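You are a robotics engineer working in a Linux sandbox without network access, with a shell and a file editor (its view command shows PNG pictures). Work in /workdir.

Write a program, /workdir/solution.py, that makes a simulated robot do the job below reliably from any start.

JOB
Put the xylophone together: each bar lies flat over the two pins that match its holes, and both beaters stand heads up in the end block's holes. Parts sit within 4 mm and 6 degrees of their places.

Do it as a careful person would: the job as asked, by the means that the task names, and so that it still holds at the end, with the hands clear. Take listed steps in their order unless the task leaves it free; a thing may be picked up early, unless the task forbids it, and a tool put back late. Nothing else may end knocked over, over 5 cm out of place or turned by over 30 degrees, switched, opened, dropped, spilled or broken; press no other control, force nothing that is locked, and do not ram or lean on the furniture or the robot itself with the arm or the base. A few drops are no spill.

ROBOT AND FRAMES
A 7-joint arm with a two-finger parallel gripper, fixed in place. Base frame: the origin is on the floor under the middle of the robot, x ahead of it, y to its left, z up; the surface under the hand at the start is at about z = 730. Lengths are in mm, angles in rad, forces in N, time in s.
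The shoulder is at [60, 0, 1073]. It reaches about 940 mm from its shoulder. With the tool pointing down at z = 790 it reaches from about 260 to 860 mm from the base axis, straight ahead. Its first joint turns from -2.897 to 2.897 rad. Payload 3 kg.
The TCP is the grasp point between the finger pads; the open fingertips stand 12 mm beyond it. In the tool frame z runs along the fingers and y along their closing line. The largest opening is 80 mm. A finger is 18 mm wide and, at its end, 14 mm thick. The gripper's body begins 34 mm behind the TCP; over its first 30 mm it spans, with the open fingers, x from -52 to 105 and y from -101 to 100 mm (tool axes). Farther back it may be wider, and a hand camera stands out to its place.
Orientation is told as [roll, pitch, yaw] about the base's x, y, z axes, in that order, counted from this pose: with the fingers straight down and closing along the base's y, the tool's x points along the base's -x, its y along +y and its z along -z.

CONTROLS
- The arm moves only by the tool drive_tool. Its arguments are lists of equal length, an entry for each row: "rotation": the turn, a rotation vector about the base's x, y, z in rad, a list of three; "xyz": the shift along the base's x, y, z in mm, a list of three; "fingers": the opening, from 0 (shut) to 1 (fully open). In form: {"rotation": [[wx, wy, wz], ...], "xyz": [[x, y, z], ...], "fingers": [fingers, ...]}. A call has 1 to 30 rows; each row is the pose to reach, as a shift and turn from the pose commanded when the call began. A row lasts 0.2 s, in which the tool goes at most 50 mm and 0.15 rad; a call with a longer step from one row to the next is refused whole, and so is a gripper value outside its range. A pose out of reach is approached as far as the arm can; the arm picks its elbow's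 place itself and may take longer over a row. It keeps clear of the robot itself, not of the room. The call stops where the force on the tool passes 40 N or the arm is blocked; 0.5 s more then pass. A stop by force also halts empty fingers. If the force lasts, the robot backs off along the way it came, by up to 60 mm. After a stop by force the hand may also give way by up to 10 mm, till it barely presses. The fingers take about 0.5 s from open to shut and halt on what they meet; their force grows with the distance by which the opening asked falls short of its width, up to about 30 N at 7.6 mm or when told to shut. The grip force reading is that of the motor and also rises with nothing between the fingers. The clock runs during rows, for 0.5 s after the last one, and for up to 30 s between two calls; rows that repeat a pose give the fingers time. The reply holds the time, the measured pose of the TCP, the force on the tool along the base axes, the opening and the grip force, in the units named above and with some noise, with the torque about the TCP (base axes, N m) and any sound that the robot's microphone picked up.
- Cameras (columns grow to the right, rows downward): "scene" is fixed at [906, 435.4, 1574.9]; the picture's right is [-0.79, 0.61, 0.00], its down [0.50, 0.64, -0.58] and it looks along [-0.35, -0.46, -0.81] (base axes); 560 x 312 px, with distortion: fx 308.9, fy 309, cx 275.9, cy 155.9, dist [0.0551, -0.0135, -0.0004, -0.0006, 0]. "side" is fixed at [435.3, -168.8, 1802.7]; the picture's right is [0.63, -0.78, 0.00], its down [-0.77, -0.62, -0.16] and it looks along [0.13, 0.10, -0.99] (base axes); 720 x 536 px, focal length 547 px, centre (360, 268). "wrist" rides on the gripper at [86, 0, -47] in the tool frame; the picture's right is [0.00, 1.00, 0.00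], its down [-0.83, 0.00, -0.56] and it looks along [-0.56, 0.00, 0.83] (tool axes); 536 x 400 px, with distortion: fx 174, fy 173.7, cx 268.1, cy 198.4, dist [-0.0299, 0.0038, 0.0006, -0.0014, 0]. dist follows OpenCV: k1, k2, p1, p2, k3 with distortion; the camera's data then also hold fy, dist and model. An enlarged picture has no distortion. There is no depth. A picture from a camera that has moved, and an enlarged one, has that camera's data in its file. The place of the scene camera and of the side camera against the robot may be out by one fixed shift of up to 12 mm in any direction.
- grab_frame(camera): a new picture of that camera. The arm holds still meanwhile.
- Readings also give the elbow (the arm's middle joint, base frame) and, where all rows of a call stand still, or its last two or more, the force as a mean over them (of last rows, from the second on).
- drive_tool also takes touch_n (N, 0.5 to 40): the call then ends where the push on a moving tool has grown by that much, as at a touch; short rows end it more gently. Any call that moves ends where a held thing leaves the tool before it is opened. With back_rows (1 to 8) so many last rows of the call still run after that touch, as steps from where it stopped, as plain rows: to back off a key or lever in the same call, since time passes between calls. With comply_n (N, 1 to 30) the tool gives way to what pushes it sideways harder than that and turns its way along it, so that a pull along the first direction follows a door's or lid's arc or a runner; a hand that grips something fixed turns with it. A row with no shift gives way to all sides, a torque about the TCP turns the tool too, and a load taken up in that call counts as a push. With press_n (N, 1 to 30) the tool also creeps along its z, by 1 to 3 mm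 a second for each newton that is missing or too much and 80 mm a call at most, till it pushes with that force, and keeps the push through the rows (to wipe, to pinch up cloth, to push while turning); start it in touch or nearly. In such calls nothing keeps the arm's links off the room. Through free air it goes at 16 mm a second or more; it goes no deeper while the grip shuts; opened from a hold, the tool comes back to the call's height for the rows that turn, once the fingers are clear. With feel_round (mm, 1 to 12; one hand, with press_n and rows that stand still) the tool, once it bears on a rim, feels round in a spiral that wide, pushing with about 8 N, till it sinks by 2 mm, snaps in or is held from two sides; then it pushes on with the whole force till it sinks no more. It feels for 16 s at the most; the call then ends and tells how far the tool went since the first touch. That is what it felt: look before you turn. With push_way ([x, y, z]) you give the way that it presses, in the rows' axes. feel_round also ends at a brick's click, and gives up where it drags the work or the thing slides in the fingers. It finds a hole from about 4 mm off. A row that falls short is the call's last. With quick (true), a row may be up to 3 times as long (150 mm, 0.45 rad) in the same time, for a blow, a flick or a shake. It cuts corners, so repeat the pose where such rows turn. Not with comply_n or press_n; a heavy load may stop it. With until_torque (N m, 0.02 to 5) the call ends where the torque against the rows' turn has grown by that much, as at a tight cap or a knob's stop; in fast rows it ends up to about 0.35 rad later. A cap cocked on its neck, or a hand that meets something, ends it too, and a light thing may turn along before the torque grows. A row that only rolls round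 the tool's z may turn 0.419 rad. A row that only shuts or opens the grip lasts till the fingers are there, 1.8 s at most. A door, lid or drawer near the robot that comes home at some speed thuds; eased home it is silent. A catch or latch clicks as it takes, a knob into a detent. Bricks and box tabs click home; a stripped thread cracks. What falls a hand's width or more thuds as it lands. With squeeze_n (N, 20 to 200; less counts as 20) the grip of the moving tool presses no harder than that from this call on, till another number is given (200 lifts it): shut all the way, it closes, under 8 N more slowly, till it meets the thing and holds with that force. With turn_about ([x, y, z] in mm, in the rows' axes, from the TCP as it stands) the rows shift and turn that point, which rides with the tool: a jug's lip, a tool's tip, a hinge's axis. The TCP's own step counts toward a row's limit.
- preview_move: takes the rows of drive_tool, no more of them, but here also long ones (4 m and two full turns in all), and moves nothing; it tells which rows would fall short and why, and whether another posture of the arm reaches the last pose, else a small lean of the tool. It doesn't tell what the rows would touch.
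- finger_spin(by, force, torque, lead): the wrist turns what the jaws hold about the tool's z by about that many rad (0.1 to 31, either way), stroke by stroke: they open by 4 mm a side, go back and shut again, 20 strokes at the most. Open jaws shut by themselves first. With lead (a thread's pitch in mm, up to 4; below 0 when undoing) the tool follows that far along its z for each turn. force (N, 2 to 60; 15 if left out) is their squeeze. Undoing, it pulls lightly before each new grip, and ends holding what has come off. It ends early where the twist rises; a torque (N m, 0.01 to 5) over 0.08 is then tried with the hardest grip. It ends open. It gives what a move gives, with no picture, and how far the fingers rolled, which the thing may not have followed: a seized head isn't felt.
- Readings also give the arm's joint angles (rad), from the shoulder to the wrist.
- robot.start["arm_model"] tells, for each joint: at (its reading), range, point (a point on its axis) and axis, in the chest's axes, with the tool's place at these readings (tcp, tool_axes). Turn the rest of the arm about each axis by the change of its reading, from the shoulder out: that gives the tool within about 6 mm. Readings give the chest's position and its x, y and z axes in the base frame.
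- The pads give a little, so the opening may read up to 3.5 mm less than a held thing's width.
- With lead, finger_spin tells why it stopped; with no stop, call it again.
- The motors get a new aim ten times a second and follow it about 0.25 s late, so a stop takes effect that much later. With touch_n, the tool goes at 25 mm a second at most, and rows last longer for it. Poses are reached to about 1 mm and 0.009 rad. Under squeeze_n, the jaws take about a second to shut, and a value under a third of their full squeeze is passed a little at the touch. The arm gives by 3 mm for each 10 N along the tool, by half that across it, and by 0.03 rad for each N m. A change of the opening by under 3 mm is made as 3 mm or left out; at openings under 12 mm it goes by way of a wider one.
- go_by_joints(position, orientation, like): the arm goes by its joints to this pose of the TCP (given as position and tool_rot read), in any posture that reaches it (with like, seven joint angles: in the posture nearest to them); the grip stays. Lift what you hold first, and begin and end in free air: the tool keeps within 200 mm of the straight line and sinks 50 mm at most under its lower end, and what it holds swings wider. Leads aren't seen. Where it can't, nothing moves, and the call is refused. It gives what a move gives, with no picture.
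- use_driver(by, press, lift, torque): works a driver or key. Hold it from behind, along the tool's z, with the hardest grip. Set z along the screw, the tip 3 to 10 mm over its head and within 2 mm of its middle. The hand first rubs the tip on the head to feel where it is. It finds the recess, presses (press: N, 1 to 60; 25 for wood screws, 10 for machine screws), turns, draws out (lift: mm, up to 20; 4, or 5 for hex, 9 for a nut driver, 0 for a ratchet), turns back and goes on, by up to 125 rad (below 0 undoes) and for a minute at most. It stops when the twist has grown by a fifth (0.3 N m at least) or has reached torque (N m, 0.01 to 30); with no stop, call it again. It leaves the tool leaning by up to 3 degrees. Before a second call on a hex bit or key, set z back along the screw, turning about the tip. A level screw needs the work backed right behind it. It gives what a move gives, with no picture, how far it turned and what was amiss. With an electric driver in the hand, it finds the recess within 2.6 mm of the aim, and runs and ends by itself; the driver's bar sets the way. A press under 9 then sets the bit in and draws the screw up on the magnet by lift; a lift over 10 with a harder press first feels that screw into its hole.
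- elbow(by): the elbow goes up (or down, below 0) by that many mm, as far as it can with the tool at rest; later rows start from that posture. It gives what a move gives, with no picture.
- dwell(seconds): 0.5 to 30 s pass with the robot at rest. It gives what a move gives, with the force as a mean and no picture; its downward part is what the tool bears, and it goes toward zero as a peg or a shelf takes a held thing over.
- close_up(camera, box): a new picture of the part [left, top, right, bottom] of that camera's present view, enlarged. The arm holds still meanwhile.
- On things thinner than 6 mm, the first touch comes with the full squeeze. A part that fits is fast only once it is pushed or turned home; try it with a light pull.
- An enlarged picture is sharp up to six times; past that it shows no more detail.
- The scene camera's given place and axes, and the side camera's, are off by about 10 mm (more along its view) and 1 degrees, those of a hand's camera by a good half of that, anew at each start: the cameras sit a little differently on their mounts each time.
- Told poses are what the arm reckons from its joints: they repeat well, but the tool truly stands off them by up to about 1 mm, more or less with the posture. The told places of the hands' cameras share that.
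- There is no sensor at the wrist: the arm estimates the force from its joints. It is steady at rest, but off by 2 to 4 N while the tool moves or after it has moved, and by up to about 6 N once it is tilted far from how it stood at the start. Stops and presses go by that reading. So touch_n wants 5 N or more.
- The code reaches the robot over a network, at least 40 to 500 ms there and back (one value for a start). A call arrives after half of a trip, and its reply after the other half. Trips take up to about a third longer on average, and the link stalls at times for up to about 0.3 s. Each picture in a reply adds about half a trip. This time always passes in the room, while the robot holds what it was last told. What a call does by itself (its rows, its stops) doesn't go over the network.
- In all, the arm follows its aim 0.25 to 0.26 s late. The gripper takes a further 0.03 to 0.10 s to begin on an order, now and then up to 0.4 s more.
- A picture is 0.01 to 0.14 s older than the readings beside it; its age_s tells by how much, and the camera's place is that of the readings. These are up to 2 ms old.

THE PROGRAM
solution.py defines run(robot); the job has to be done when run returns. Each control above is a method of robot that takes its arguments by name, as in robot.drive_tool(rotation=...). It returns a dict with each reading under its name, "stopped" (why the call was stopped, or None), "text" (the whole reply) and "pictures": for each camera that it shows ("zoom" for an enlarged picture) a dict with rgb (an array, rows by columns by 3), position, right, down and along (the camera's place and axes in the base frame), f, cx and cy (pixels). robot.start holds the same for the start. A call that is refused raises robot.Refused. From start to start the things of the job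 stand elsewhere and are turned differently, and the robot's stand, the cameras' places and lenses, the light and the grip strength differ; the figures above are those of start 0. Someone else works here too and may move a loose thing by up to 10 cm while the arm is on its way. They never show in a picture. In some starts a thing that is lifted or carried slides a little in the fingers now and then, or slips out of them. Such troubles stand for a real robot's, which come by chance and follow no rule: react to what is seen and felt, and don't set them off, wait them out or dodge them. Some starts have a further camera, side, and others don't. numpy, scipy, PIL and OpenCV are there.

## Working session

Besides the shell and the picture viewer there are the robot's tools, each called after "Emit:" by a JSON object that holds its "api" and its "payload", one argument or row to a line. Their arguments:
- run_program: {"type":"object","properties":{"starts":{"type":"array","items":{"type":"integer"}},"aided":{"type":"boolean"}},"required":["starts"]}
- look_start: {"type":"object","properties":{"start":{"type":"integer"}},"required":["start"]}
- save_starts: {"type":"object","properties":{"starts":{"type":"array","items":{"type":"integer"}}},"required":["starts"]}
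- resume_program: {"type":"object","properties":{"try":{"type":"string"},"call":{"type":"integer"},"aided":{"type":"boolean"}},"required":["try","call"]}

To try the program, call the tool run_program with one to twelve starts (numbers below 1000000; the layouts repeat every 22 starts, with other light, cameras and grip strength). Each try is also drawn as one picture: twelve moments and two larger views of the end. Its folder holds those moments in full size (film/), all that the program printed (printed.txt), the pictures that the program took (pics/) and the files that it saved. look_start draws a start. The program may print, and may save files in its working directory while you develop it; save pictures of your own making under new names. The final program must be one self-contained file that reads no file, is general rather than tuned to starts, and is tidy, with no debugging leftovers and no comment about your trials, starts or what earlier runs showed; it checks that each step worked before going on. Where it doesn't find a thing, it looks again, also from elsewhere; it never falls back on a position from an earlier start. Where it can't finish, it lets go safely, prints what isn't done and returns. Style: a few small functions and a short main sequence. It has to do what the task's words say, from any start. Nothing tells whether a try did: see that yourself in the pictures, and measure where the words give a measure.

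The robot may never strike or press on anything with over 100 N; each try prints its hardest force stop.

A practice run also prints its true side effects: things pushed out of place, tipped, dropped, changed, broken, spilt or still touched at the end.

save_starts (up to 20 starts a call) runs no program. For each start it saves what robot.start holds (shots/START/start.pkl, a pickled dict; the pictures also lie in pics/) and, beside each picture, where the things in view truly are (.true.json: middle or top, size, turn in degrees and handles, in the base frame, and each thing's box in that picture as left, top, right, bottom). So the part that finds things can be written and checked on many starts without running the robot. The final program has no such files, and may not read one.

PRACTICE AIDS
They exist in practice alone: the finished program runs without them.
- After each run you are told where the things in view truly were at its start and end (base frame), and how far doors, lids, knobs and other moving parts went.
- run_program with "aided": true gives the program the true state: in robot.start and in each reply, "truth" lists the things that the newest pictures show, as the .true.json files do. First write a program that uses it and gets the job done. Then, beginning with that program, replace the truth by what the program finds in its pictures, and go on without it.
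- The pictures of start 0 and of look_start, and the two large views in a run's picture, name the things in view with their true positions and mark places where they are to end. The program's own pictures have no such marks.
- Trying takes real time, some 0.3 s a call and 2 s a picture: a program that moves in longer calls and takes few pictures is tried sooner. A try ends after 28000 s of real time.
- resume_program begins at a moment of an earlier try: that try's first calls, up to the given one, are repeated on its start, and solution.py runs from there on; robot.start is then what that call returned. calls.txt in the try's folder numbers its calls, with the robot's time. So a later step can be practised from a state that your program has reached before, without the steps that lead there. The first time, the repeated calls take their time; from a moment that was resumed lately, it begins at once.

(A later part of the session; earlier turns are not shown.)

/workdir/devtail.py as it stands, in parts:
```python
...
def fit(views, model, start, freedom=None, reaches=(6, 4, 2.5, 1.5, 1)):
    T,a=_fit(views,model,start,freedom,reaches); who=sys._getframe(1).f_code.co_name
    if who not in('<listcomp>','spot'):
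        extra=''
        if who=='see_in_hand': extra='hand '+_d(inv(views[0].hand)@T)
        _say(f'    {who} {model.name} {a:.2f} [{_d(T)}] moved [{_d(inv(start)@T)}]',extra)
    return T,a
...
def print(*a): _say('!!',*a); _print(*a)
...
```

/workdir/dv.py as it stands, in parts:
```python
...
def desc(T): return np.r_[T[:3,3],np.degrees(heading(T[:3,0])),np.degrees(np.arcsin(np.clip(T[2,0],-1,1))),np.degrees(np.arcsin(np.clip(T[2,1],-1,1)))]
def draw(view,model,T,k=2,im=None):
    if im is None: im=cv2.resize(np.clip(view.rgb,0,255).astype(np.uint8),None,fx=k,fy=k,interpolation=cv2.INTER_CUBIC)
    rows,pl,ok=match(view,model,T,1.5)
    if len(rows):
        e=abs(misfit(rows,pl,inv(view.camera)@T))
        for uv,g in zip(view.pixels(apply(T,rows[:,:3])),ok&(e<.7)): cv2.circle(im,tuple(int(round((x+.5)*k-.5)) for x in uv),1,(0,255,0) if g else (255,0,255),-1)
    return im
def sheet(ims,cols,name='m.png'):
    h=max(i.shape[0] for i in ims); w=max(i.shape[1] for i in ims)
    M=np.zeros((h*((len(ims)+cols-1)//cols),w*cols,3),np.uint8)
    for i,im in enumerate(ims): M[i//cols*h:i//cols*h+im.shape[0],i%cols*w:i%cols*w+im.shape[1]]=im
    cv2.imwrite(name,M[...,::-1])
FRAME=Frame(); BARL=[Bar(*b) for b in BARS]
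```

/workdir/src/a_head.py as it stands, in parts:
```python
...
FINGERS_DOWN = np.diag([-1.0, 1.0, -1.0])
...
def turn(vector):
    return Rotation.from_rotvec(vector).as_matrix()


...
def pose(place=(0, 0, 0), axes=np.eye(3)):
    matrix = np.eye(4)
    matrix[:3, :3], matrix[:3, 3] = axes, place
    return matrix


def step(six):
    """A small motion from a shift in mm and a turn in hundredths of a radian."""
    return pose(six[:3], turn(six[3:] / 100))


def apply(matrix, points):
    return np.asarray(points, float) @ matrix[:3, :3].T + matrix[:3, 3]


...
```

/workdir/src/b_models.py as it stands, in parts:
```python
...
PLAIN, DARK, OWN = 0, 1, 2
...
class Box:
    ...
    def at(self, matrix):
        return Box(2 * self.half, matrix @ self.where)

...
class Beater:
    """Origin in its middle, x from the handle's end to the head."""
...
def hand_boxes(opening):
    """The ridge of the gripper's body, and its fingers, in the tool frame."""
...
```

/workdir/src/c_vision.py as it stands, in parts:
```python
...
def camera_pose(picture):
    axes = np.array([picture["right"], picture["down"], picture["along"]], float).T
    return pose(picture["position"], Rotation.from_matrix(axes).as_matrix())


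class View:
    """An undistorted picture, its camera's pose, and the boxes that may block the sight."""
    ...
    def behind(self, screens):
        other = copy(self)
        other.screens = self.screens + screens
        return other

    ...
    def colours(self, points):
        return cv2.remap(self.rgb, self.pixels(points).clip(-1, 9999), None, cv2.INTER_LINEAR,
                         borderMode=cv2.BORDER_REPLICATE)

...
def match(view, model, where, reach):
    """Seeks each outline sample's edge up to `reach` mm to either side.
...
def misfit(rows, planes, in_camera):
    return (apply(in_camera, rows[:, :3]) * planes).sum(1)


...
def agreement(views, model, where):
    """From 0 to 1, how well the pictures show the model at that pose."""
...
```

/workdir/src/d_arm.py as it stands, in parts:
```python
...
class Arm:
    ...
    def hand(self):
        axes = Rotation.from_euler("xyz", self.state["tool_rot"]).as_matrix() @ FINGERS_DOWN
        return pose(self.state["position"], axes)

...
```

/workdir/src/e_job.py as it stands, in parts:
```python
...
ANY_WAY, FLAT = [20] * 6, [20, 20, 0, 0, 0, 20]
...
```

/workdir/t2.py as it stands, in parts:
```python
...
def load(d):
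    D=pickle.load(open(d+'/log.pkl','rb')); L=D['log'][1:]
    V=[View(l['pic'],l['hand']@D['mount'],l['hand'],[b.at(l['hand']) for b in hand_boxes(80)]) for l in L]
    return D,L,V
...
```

```bash
cd /workdir; cat >> dv.py <<'EOF'
import re
def loadrun(d):
    """views by call number, with .truth (name -> list of (centre,yaw,tilt)), .tag"""
    start,log=pickle.load(open(d+'/log.pkl','rb')); tr=open(d+'/trace.txt').read()
    mm=re.findall(r'MOUNT (\[.*?\]) (\[.*?\])',tr)
    H0=pose(start['position'],Rotation.from_euler('xyz',start['tool_rot']).as_matrix()@FINGERS_DOWN)
    m=pose(eval(mm[-1][0]),turn(eval(mm[-1][1]))) if mm else inv(H0)@camera_pose(start['pictures']['wrist'])
    ff=re.findall(r'FRAME (\S+) (\S+) (\S+) (\S+)',tr); F=None
    if ff: f=list(map(float,ff[-1])); F=pose(f[:3],turn(np.radians(f[3])*Z))
    tags=dict((int(a),b) for a,b in re.findall(r'^(\d+) look (\S+)',tr,re.M)); st=start; V={}
    class L(dict):
        def __missing__(s,n):
            st,r,k=V[n]; p=dict(r['pictures']['zoom']); p['rgb']=cv2.imdecode(p['rgb'],1)
            H=pose(st['position'],Rotation.from_euler('xyz',st['tool_rot']).as_matrix()@FINGERS_DOWN)
            v=View(p,H@m,H,[b.at(H) for b in hand_boxes(st['gripper_width'])]) if k['camera']=='wrist' else View(p,camera_pose(p))
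            v.truth=r.get('truth'); v.tag=tags.get(n); v.raw=p['rgb']; s[n]=v; return v
    for i,(n,k,r) in enumerate(log,1):
        if n=='close_up': V[i]=(st,r,k)
        elif 'position' in r: st=r
    return L(),tags,m,F
def trues(v,part):
    out=[]
    for t in v.truth or []:
        if t['name']==(part.name.replace(' bar',' xylophone bar') if isinstance(part,Bar) else 'xylophone beater'):
            out.append(pose(np.array(t['centre'])+[0,0,.3],turn(np.radians(t['yaw']+(0 if isinstance(part,Bar) else 90))*Z)))
    return out
EOF
cat > t10.py <<'EOF'
from dv import *
V,tags,m,F=loadrun('runs/011_start0'); ims=[]
seat=lambda i: pose([0,FRAME.SLOTS[i],FRAME.FELT+6.35])
FRAME.fitted={BARL[i]:seat(i) for i in (0,1,2,4,6,7)}
B=Beater()
for n in (131,143,156):
    v=V[n]
    if n==156: FRAME.fitted[B]=pose(FRAME.HOLES[0]+50*Z,turn(-np.pi/2*Y))
    if n!=143: v=v.behind([b.at(v.hand@pose([-6,0,2])) for b in B.boxes])
    W,a=fit([v],FRAME,F,FLAT,(4,2.5,1.5,1)); print(desc(W),a); ims.append(draw(v,FRAME,W))
v=V[21]; im=None
for b in BARL:
    for T in trues(v,b):
        if T[1,3]>0: im=draw(v,b,T,im=im)
ims.append(im)
sheet(ims,2)
EOF
python t10.py
```

```text
[677.39 -80.09 742.5   -0.     0.     0.  ] 0.6
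[677.41 -80.38 742.5   -0.19   0.     0.  ] 0.6614173228346457
[677.39 -80.49 742.5   -0.13   0.     0.  ] 0.6091954022988506
```

View /workdir/m.png

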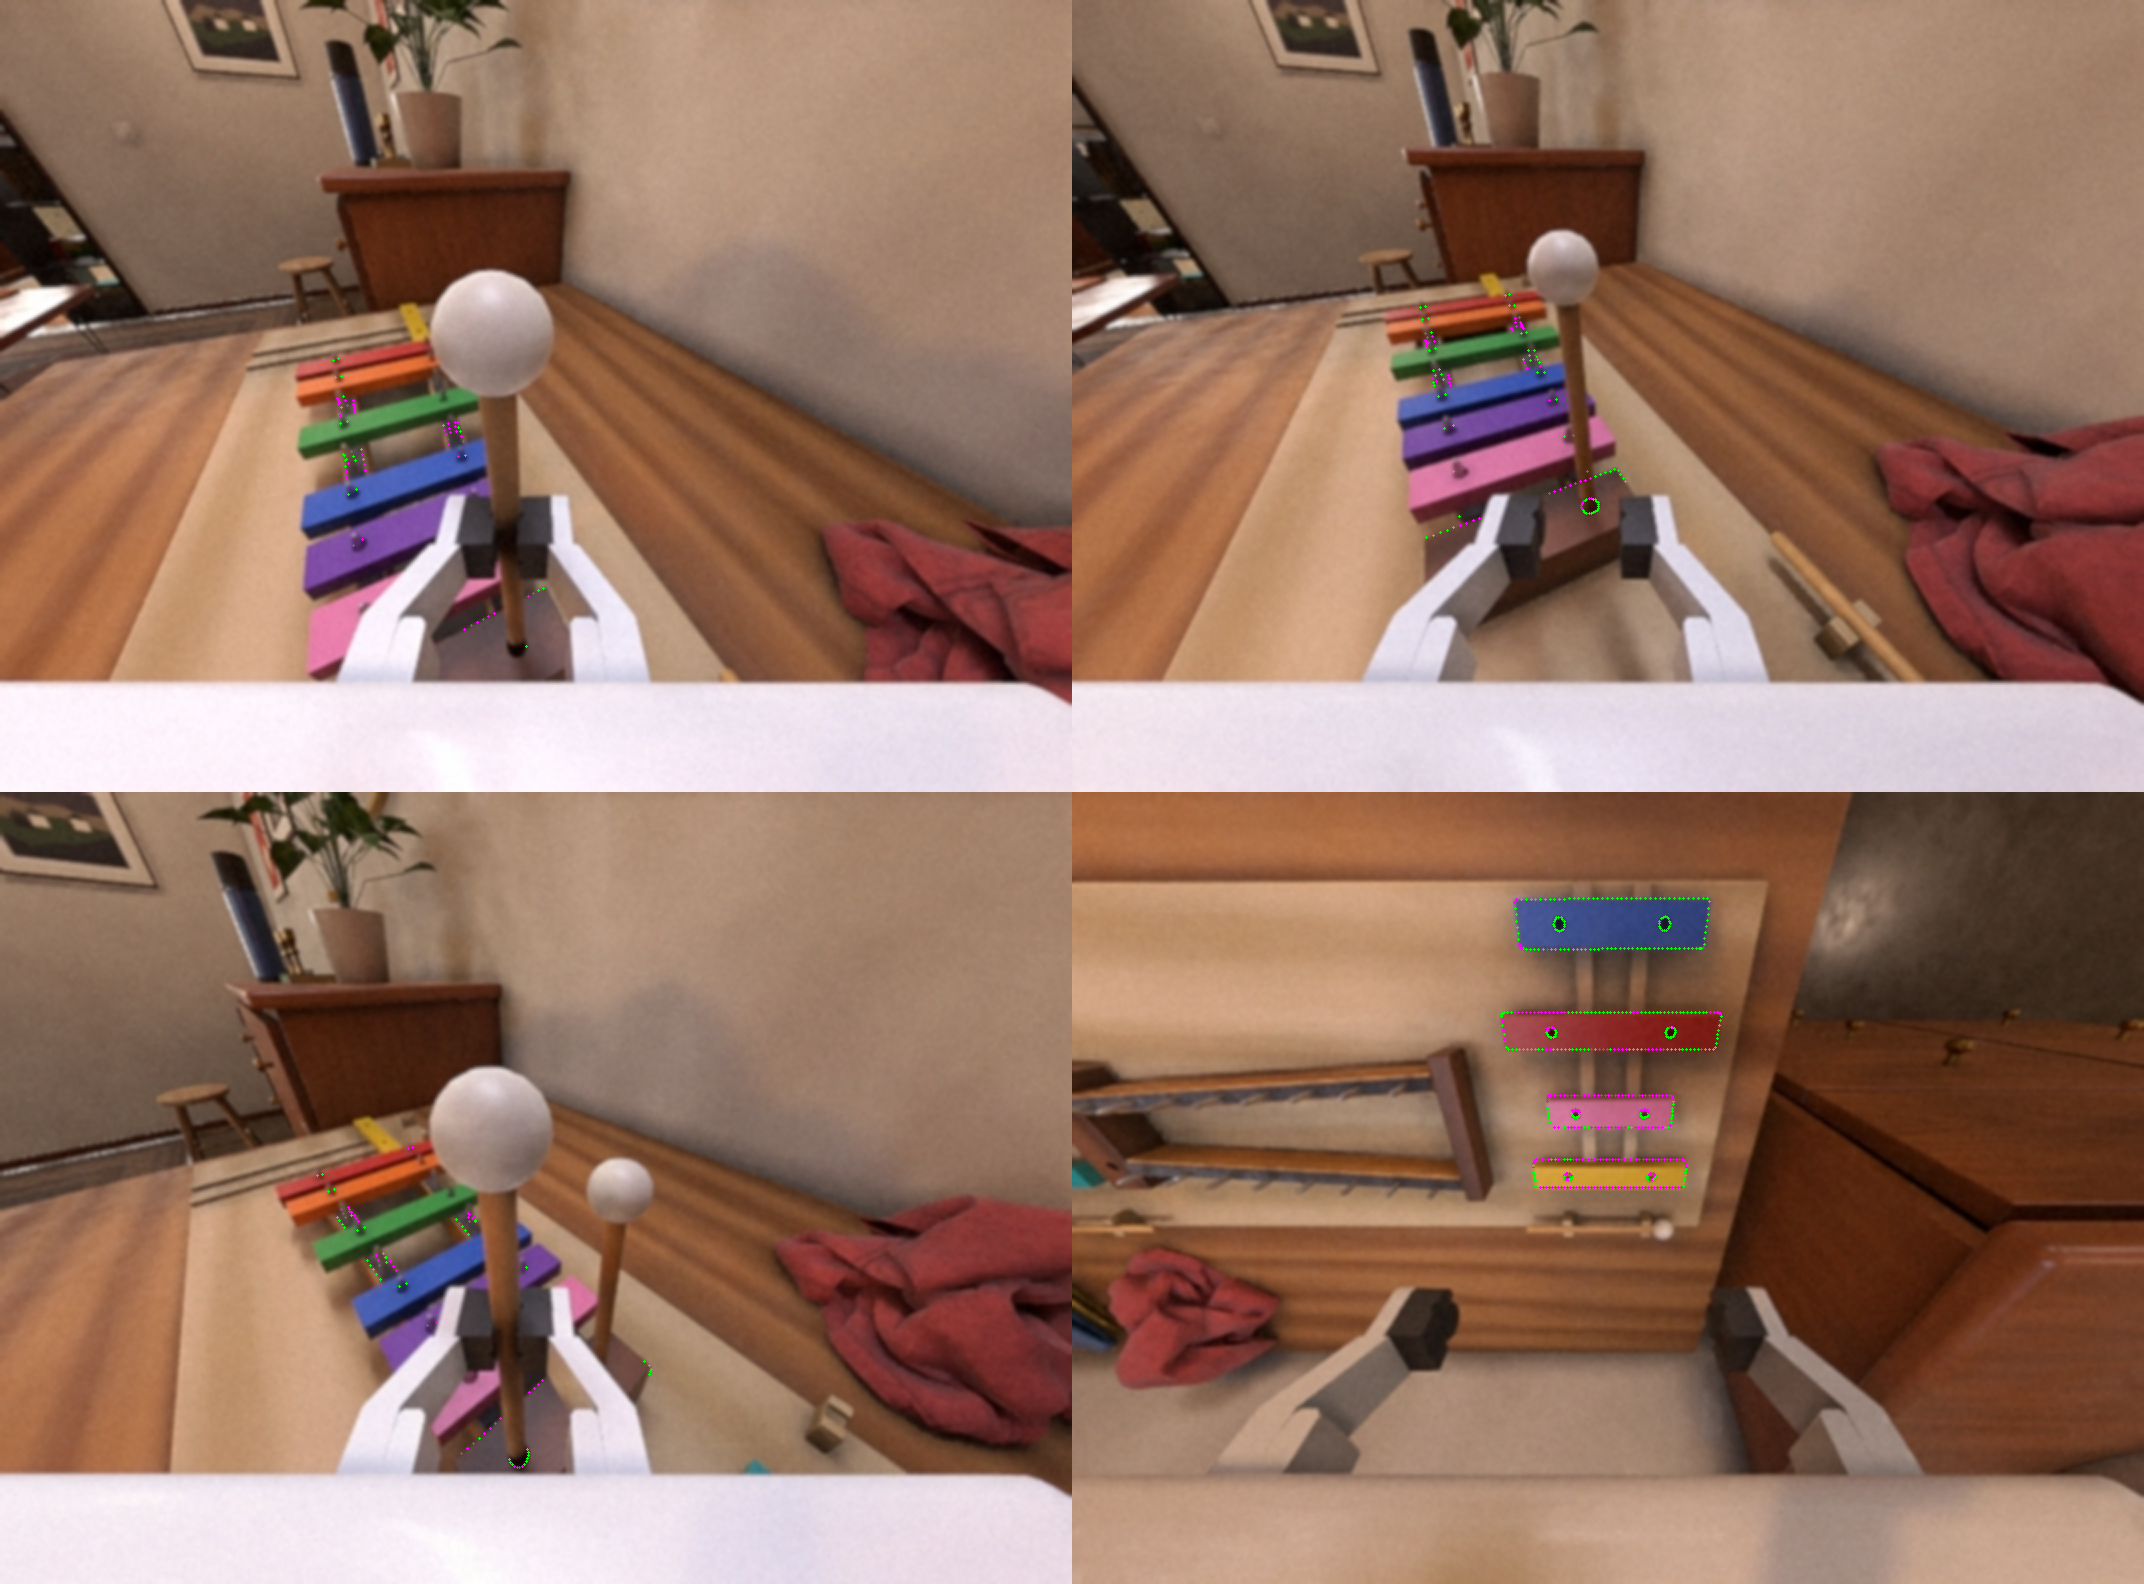

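```bash
cd /workdir; cat > t11.py <<'EOF'
from dv import *
import dv
from scipy.ndimage import maximum_filter1d
V,tags,m,F=loadrun('runs/011_start0')
def es2(model, colours, inside, blur):
    def slope(values):
        return gaussian_filter1d(values, blur, axis=1, order=1, mode="nearest") * 2.5 * blur
    strength = norm(slope(colours), axis=-1) / (colours.mean((1, 2))[:, None] + 30)
    for kind, tone in ((DARK, darkness), (OWN, model.tone)):
        rows = inside == kind
        if rows.any():
            fall = maximum_filter1d(-slope(tone(colours[rows])), int(2*blur)*2+1, axis=1)
            strength[rows] *= np.clip((0.25 if kind == OWN else 0) + 3 * fall, 0, 1)
    return strength
def fit2(views, model, start, freedom=None, reaches=(6, 4, 2.5, 1.5, 1),sw=1):
    freedom = model.freedom if freedom is None else np.asarray(freedom, float)
    free, six = freedom > 0, np.zeros(6); vals=np.zeros(free.sum()+3)
    for reach in reaches:
        matches = [match(view, model, start @ step(six), reach) for view in views]
        found=[]
        for view,(rows,planes,ok) in zip(views,matches):
            base=inv(view.camera)@start; rows,planes=rows[ok],planes[ok]
            sg=np.sign(((rows[:,6:9]@base[:3,:3].T)*planes).sum(1))*apply(base,rows[:,:3])[:,2]/view.f
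            found.append((rows,planes,base,sg))
        def errors(values):
            six[free] = values[3:]
            moved = step(six)
            return np.concatenate([misfit(rows, planes, base @ moved)+sg*values[rows[:,9].astype(int)] for rows, planes, base,sg in found] + [0.5 * values[3:] / freedom[free],values[:3]*sw])
        vals = least_squares(errors, vals, loss="cauchy", f_scale=reach / 4, max_nfev=15).x; six[free]=vals[3:]
    where = start @ step(six)
    return where, agreement(views, model, where)
es1=edge_strength
cases=[]
for n,t in tags.items():
    if t.startswith('look_at<confirm') or t.startswith('overview<survey') or t.startswith('fit_part'):
        v=V[n]
        for b in BARL:
            for T in trues(v,b):
                if t.startswith('fit_part') and (T[2,3]<780 or norm((T-v.hand)[:2,3])>5): continue
                if t.startswith('look_at') and norm((T-v.hand)[:2,3])>9: continue
                if t.startswith('overview') and norm((T-v.hand)[:2,3])>170: continue
                cases.append((n,t[:8],b,T))
LV=[20,20,20,0,0,20]
for n,t,b,T in cases:
    out=[]
    for es,f in ((es1,fit),(es2,fit),(es2,fit2)):
        dv.__dict__['edge_strength']=es
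        W,a=f([V[n]],b,T,LV,(4,2.5,1.5,1)); out.append(f'{(W-T)[:3,3].round(1)} {a:.2f}'.ljust(24))
    W,a=fit2([V[n]],b,T,None,(4,2.5,1.5,1)); 
    print(n,t,b.name.ljust(10),*out,desc(inv(T)@W)[2:].round(1),round(a,2))
EOF
python t11.py
```

```text
21 overview pink bar   [ 1.8 -0.3 -2. ] 0.65    [0.7 0.2 0.7] 0.73       [-1.4  0.  11.1] 0.09    [ 1.6  2.2 -5.4 15.3] 0.88
21 overview blue bar   [-0.3  0.1 -1.8] 0.99    [-0.2 -0.1 -0.6] 1.00    [0.  0.1 1.5] 1.00       [ 1.  -0.   0.1 -1.4] 0.99
21 overview yellow bar [ 1.1 -0.1  0.6] 0.79    [ 1.  -0.1  0.8] 0.81    [ 0.8 -0.1  1.3] 0.81    [ 1.5 -0.5  0.5  3.2] 0.81
21 overview red bar    [ 0.3 -0.2  1.7] 0.89    [ 0.3 -0.2  1.9] 0.89    [0.4 0.  0.5] 0.90       [ 0.4 -0.   0.4  0.9] 0.91
23 overview purple bar [ 0.8 -0.  -4.9] 0.54    [ 2.3  0.2 -6.6] 0.53    [1.1 0.4 3.1] 0.26       [ 0.5 -0.1 -0.2  4.8] 0.41
23 overview teal bar   [ 2.6  0.3 -0.7] 0.72    [ 2.3  0.4 -0.2] 0.97    [ 2.2  0.4 -0.1] 0.97    [ 0.  -0.1  0.4  1.5] 0.97
23 overview green bar  [-0.4  0.2 -4.6] 0.93    [ 0.2  0.6 -0.9] 0.99    [0.3 0.5 1.9] 0.99       [ 1.1  0.2  0.8 -3.4] 0.99
23 overview orange bar [1.3 0.5 1.2] 0.99       [1.3 0.6 1.1] 0.73       [0.7 0.7 6.3] 0.17       [ 1.4 -0.2  0.3 13.2] 0.92
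27 overview purple bar [-2.6  1.4 -4. ] 0.64    [-2.7  2.2 -4.5] 0.70    [ 1.4 -0.9 10. ] 0.30    [  0.5  -0.1  -0.6 -11.6] 0.99
27 overview teal bar   [ 2.4  1.6 -4.7] 0.60    [ 1.9  0.9 -1.8] 0.82    [1.2 0.4 2.1] 0.80       [1.5 0.1 0.1 4.4] 0.86
27 overview orange bar [ 0.8 -0.2  5.7] 0.86    [0.7 0.6 2.5] 1.00       [0.6 0.7 0.9] 1.00       [0.9 0.1 0.  0.5] 1.0
29 look_at< pink bar   [0.9 1.  0.9] 0.84       [0.9 0.8 1.2] 0.85       [0.9 0.9 1. ] 0.85       [ 1.4 -0.   0.3 -0.7] 0.86
40 fit_part pink bar   [ 1.6 -0.2  1.8] 0.91    [ 1.3 -0.1  2.2] 0.95    [ 1.5 -0.1  2. ] 0.95    [ 3.1 -0.1  1.1 -0.1] 0.95
42 look_at< blue bar   [0.8 0.9 0.8] 0.93       [0.8 0.8 0.9] 0.96       [0.8 0.9 0.8] 0.96       [ 1.6 -0.1  0.6  0.6] 0.95
53 fit_part blue bar   [ 3.2  0.  -1. ] 0.86    [1.6 0.1 0.9] 0.92       [1.6 0.1 1. ] 0.93       [ 2.3 -0.3  1.5 -0.2] 0.9
55 look_at< green bar  [ 1.3 -0.8  0.9] 0.94    [ 1.2 -0.6  1.4] 0.97    [ 1.2 -0.6  1.4] 0.97    [ 1.4  0.1 -0.   0.4] 0.97
66 fit_part green bar  [1.9 0.3 0.6] 0.89       [1.2 0.4 1.5] 0.95       [1.3 0.4 1.5] 0.95       [ 1.4  0.   0.1 -0.4] 0.95
68 look_at< orange bar [ 0.9 -0.1  3.1] 0.83    [ 1.  -0.2  2.5] 0.99    [ 1.  -0.4  2.1] 0.98    [ 1.7  0.1  0.2 -1.1] 0.98
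79 fit_part orange bar [0.9 0.1 3. ] 0.76       [ 1.  -0.   2.5] 0.96    [ 1.1 -0.   2.4] 0.96    [ 2.4 -0.  -0.  -0.1] 0.96
81 look_at< purple bar [ 1.2 -1.   1. ] 0.86    [ 1.2 -0.7  1.3] 0.92    [ 1.2 -0.4  1.8] 0.93    [ 2.3 -0.  -0.3 -0.2] 0.92
92 fit_part purple bar [1.  0.1 1.5] 0.85       [1.1 0.2 1.6] 0.93       [1.2 0.2 1.5] 0.93       [ 2.9 -0.7 -1.1  0.8] 0.93
110 look_at< red bar    [0.6 0.8 1.5] 1.00       [0.6 0.7 1.7] 1.00       [0.6 0.7 1.6] 1.00       [1.9 0.  0.2 0.1] 1.0
121 fit_part red bar    [0.7 0.6 1.8] 0.86       [0.6 0.7 2. ] 0.96       [0.8 0.7 1.6] 0.96       [2.  0.1 0.3 0.7] 0.96
```

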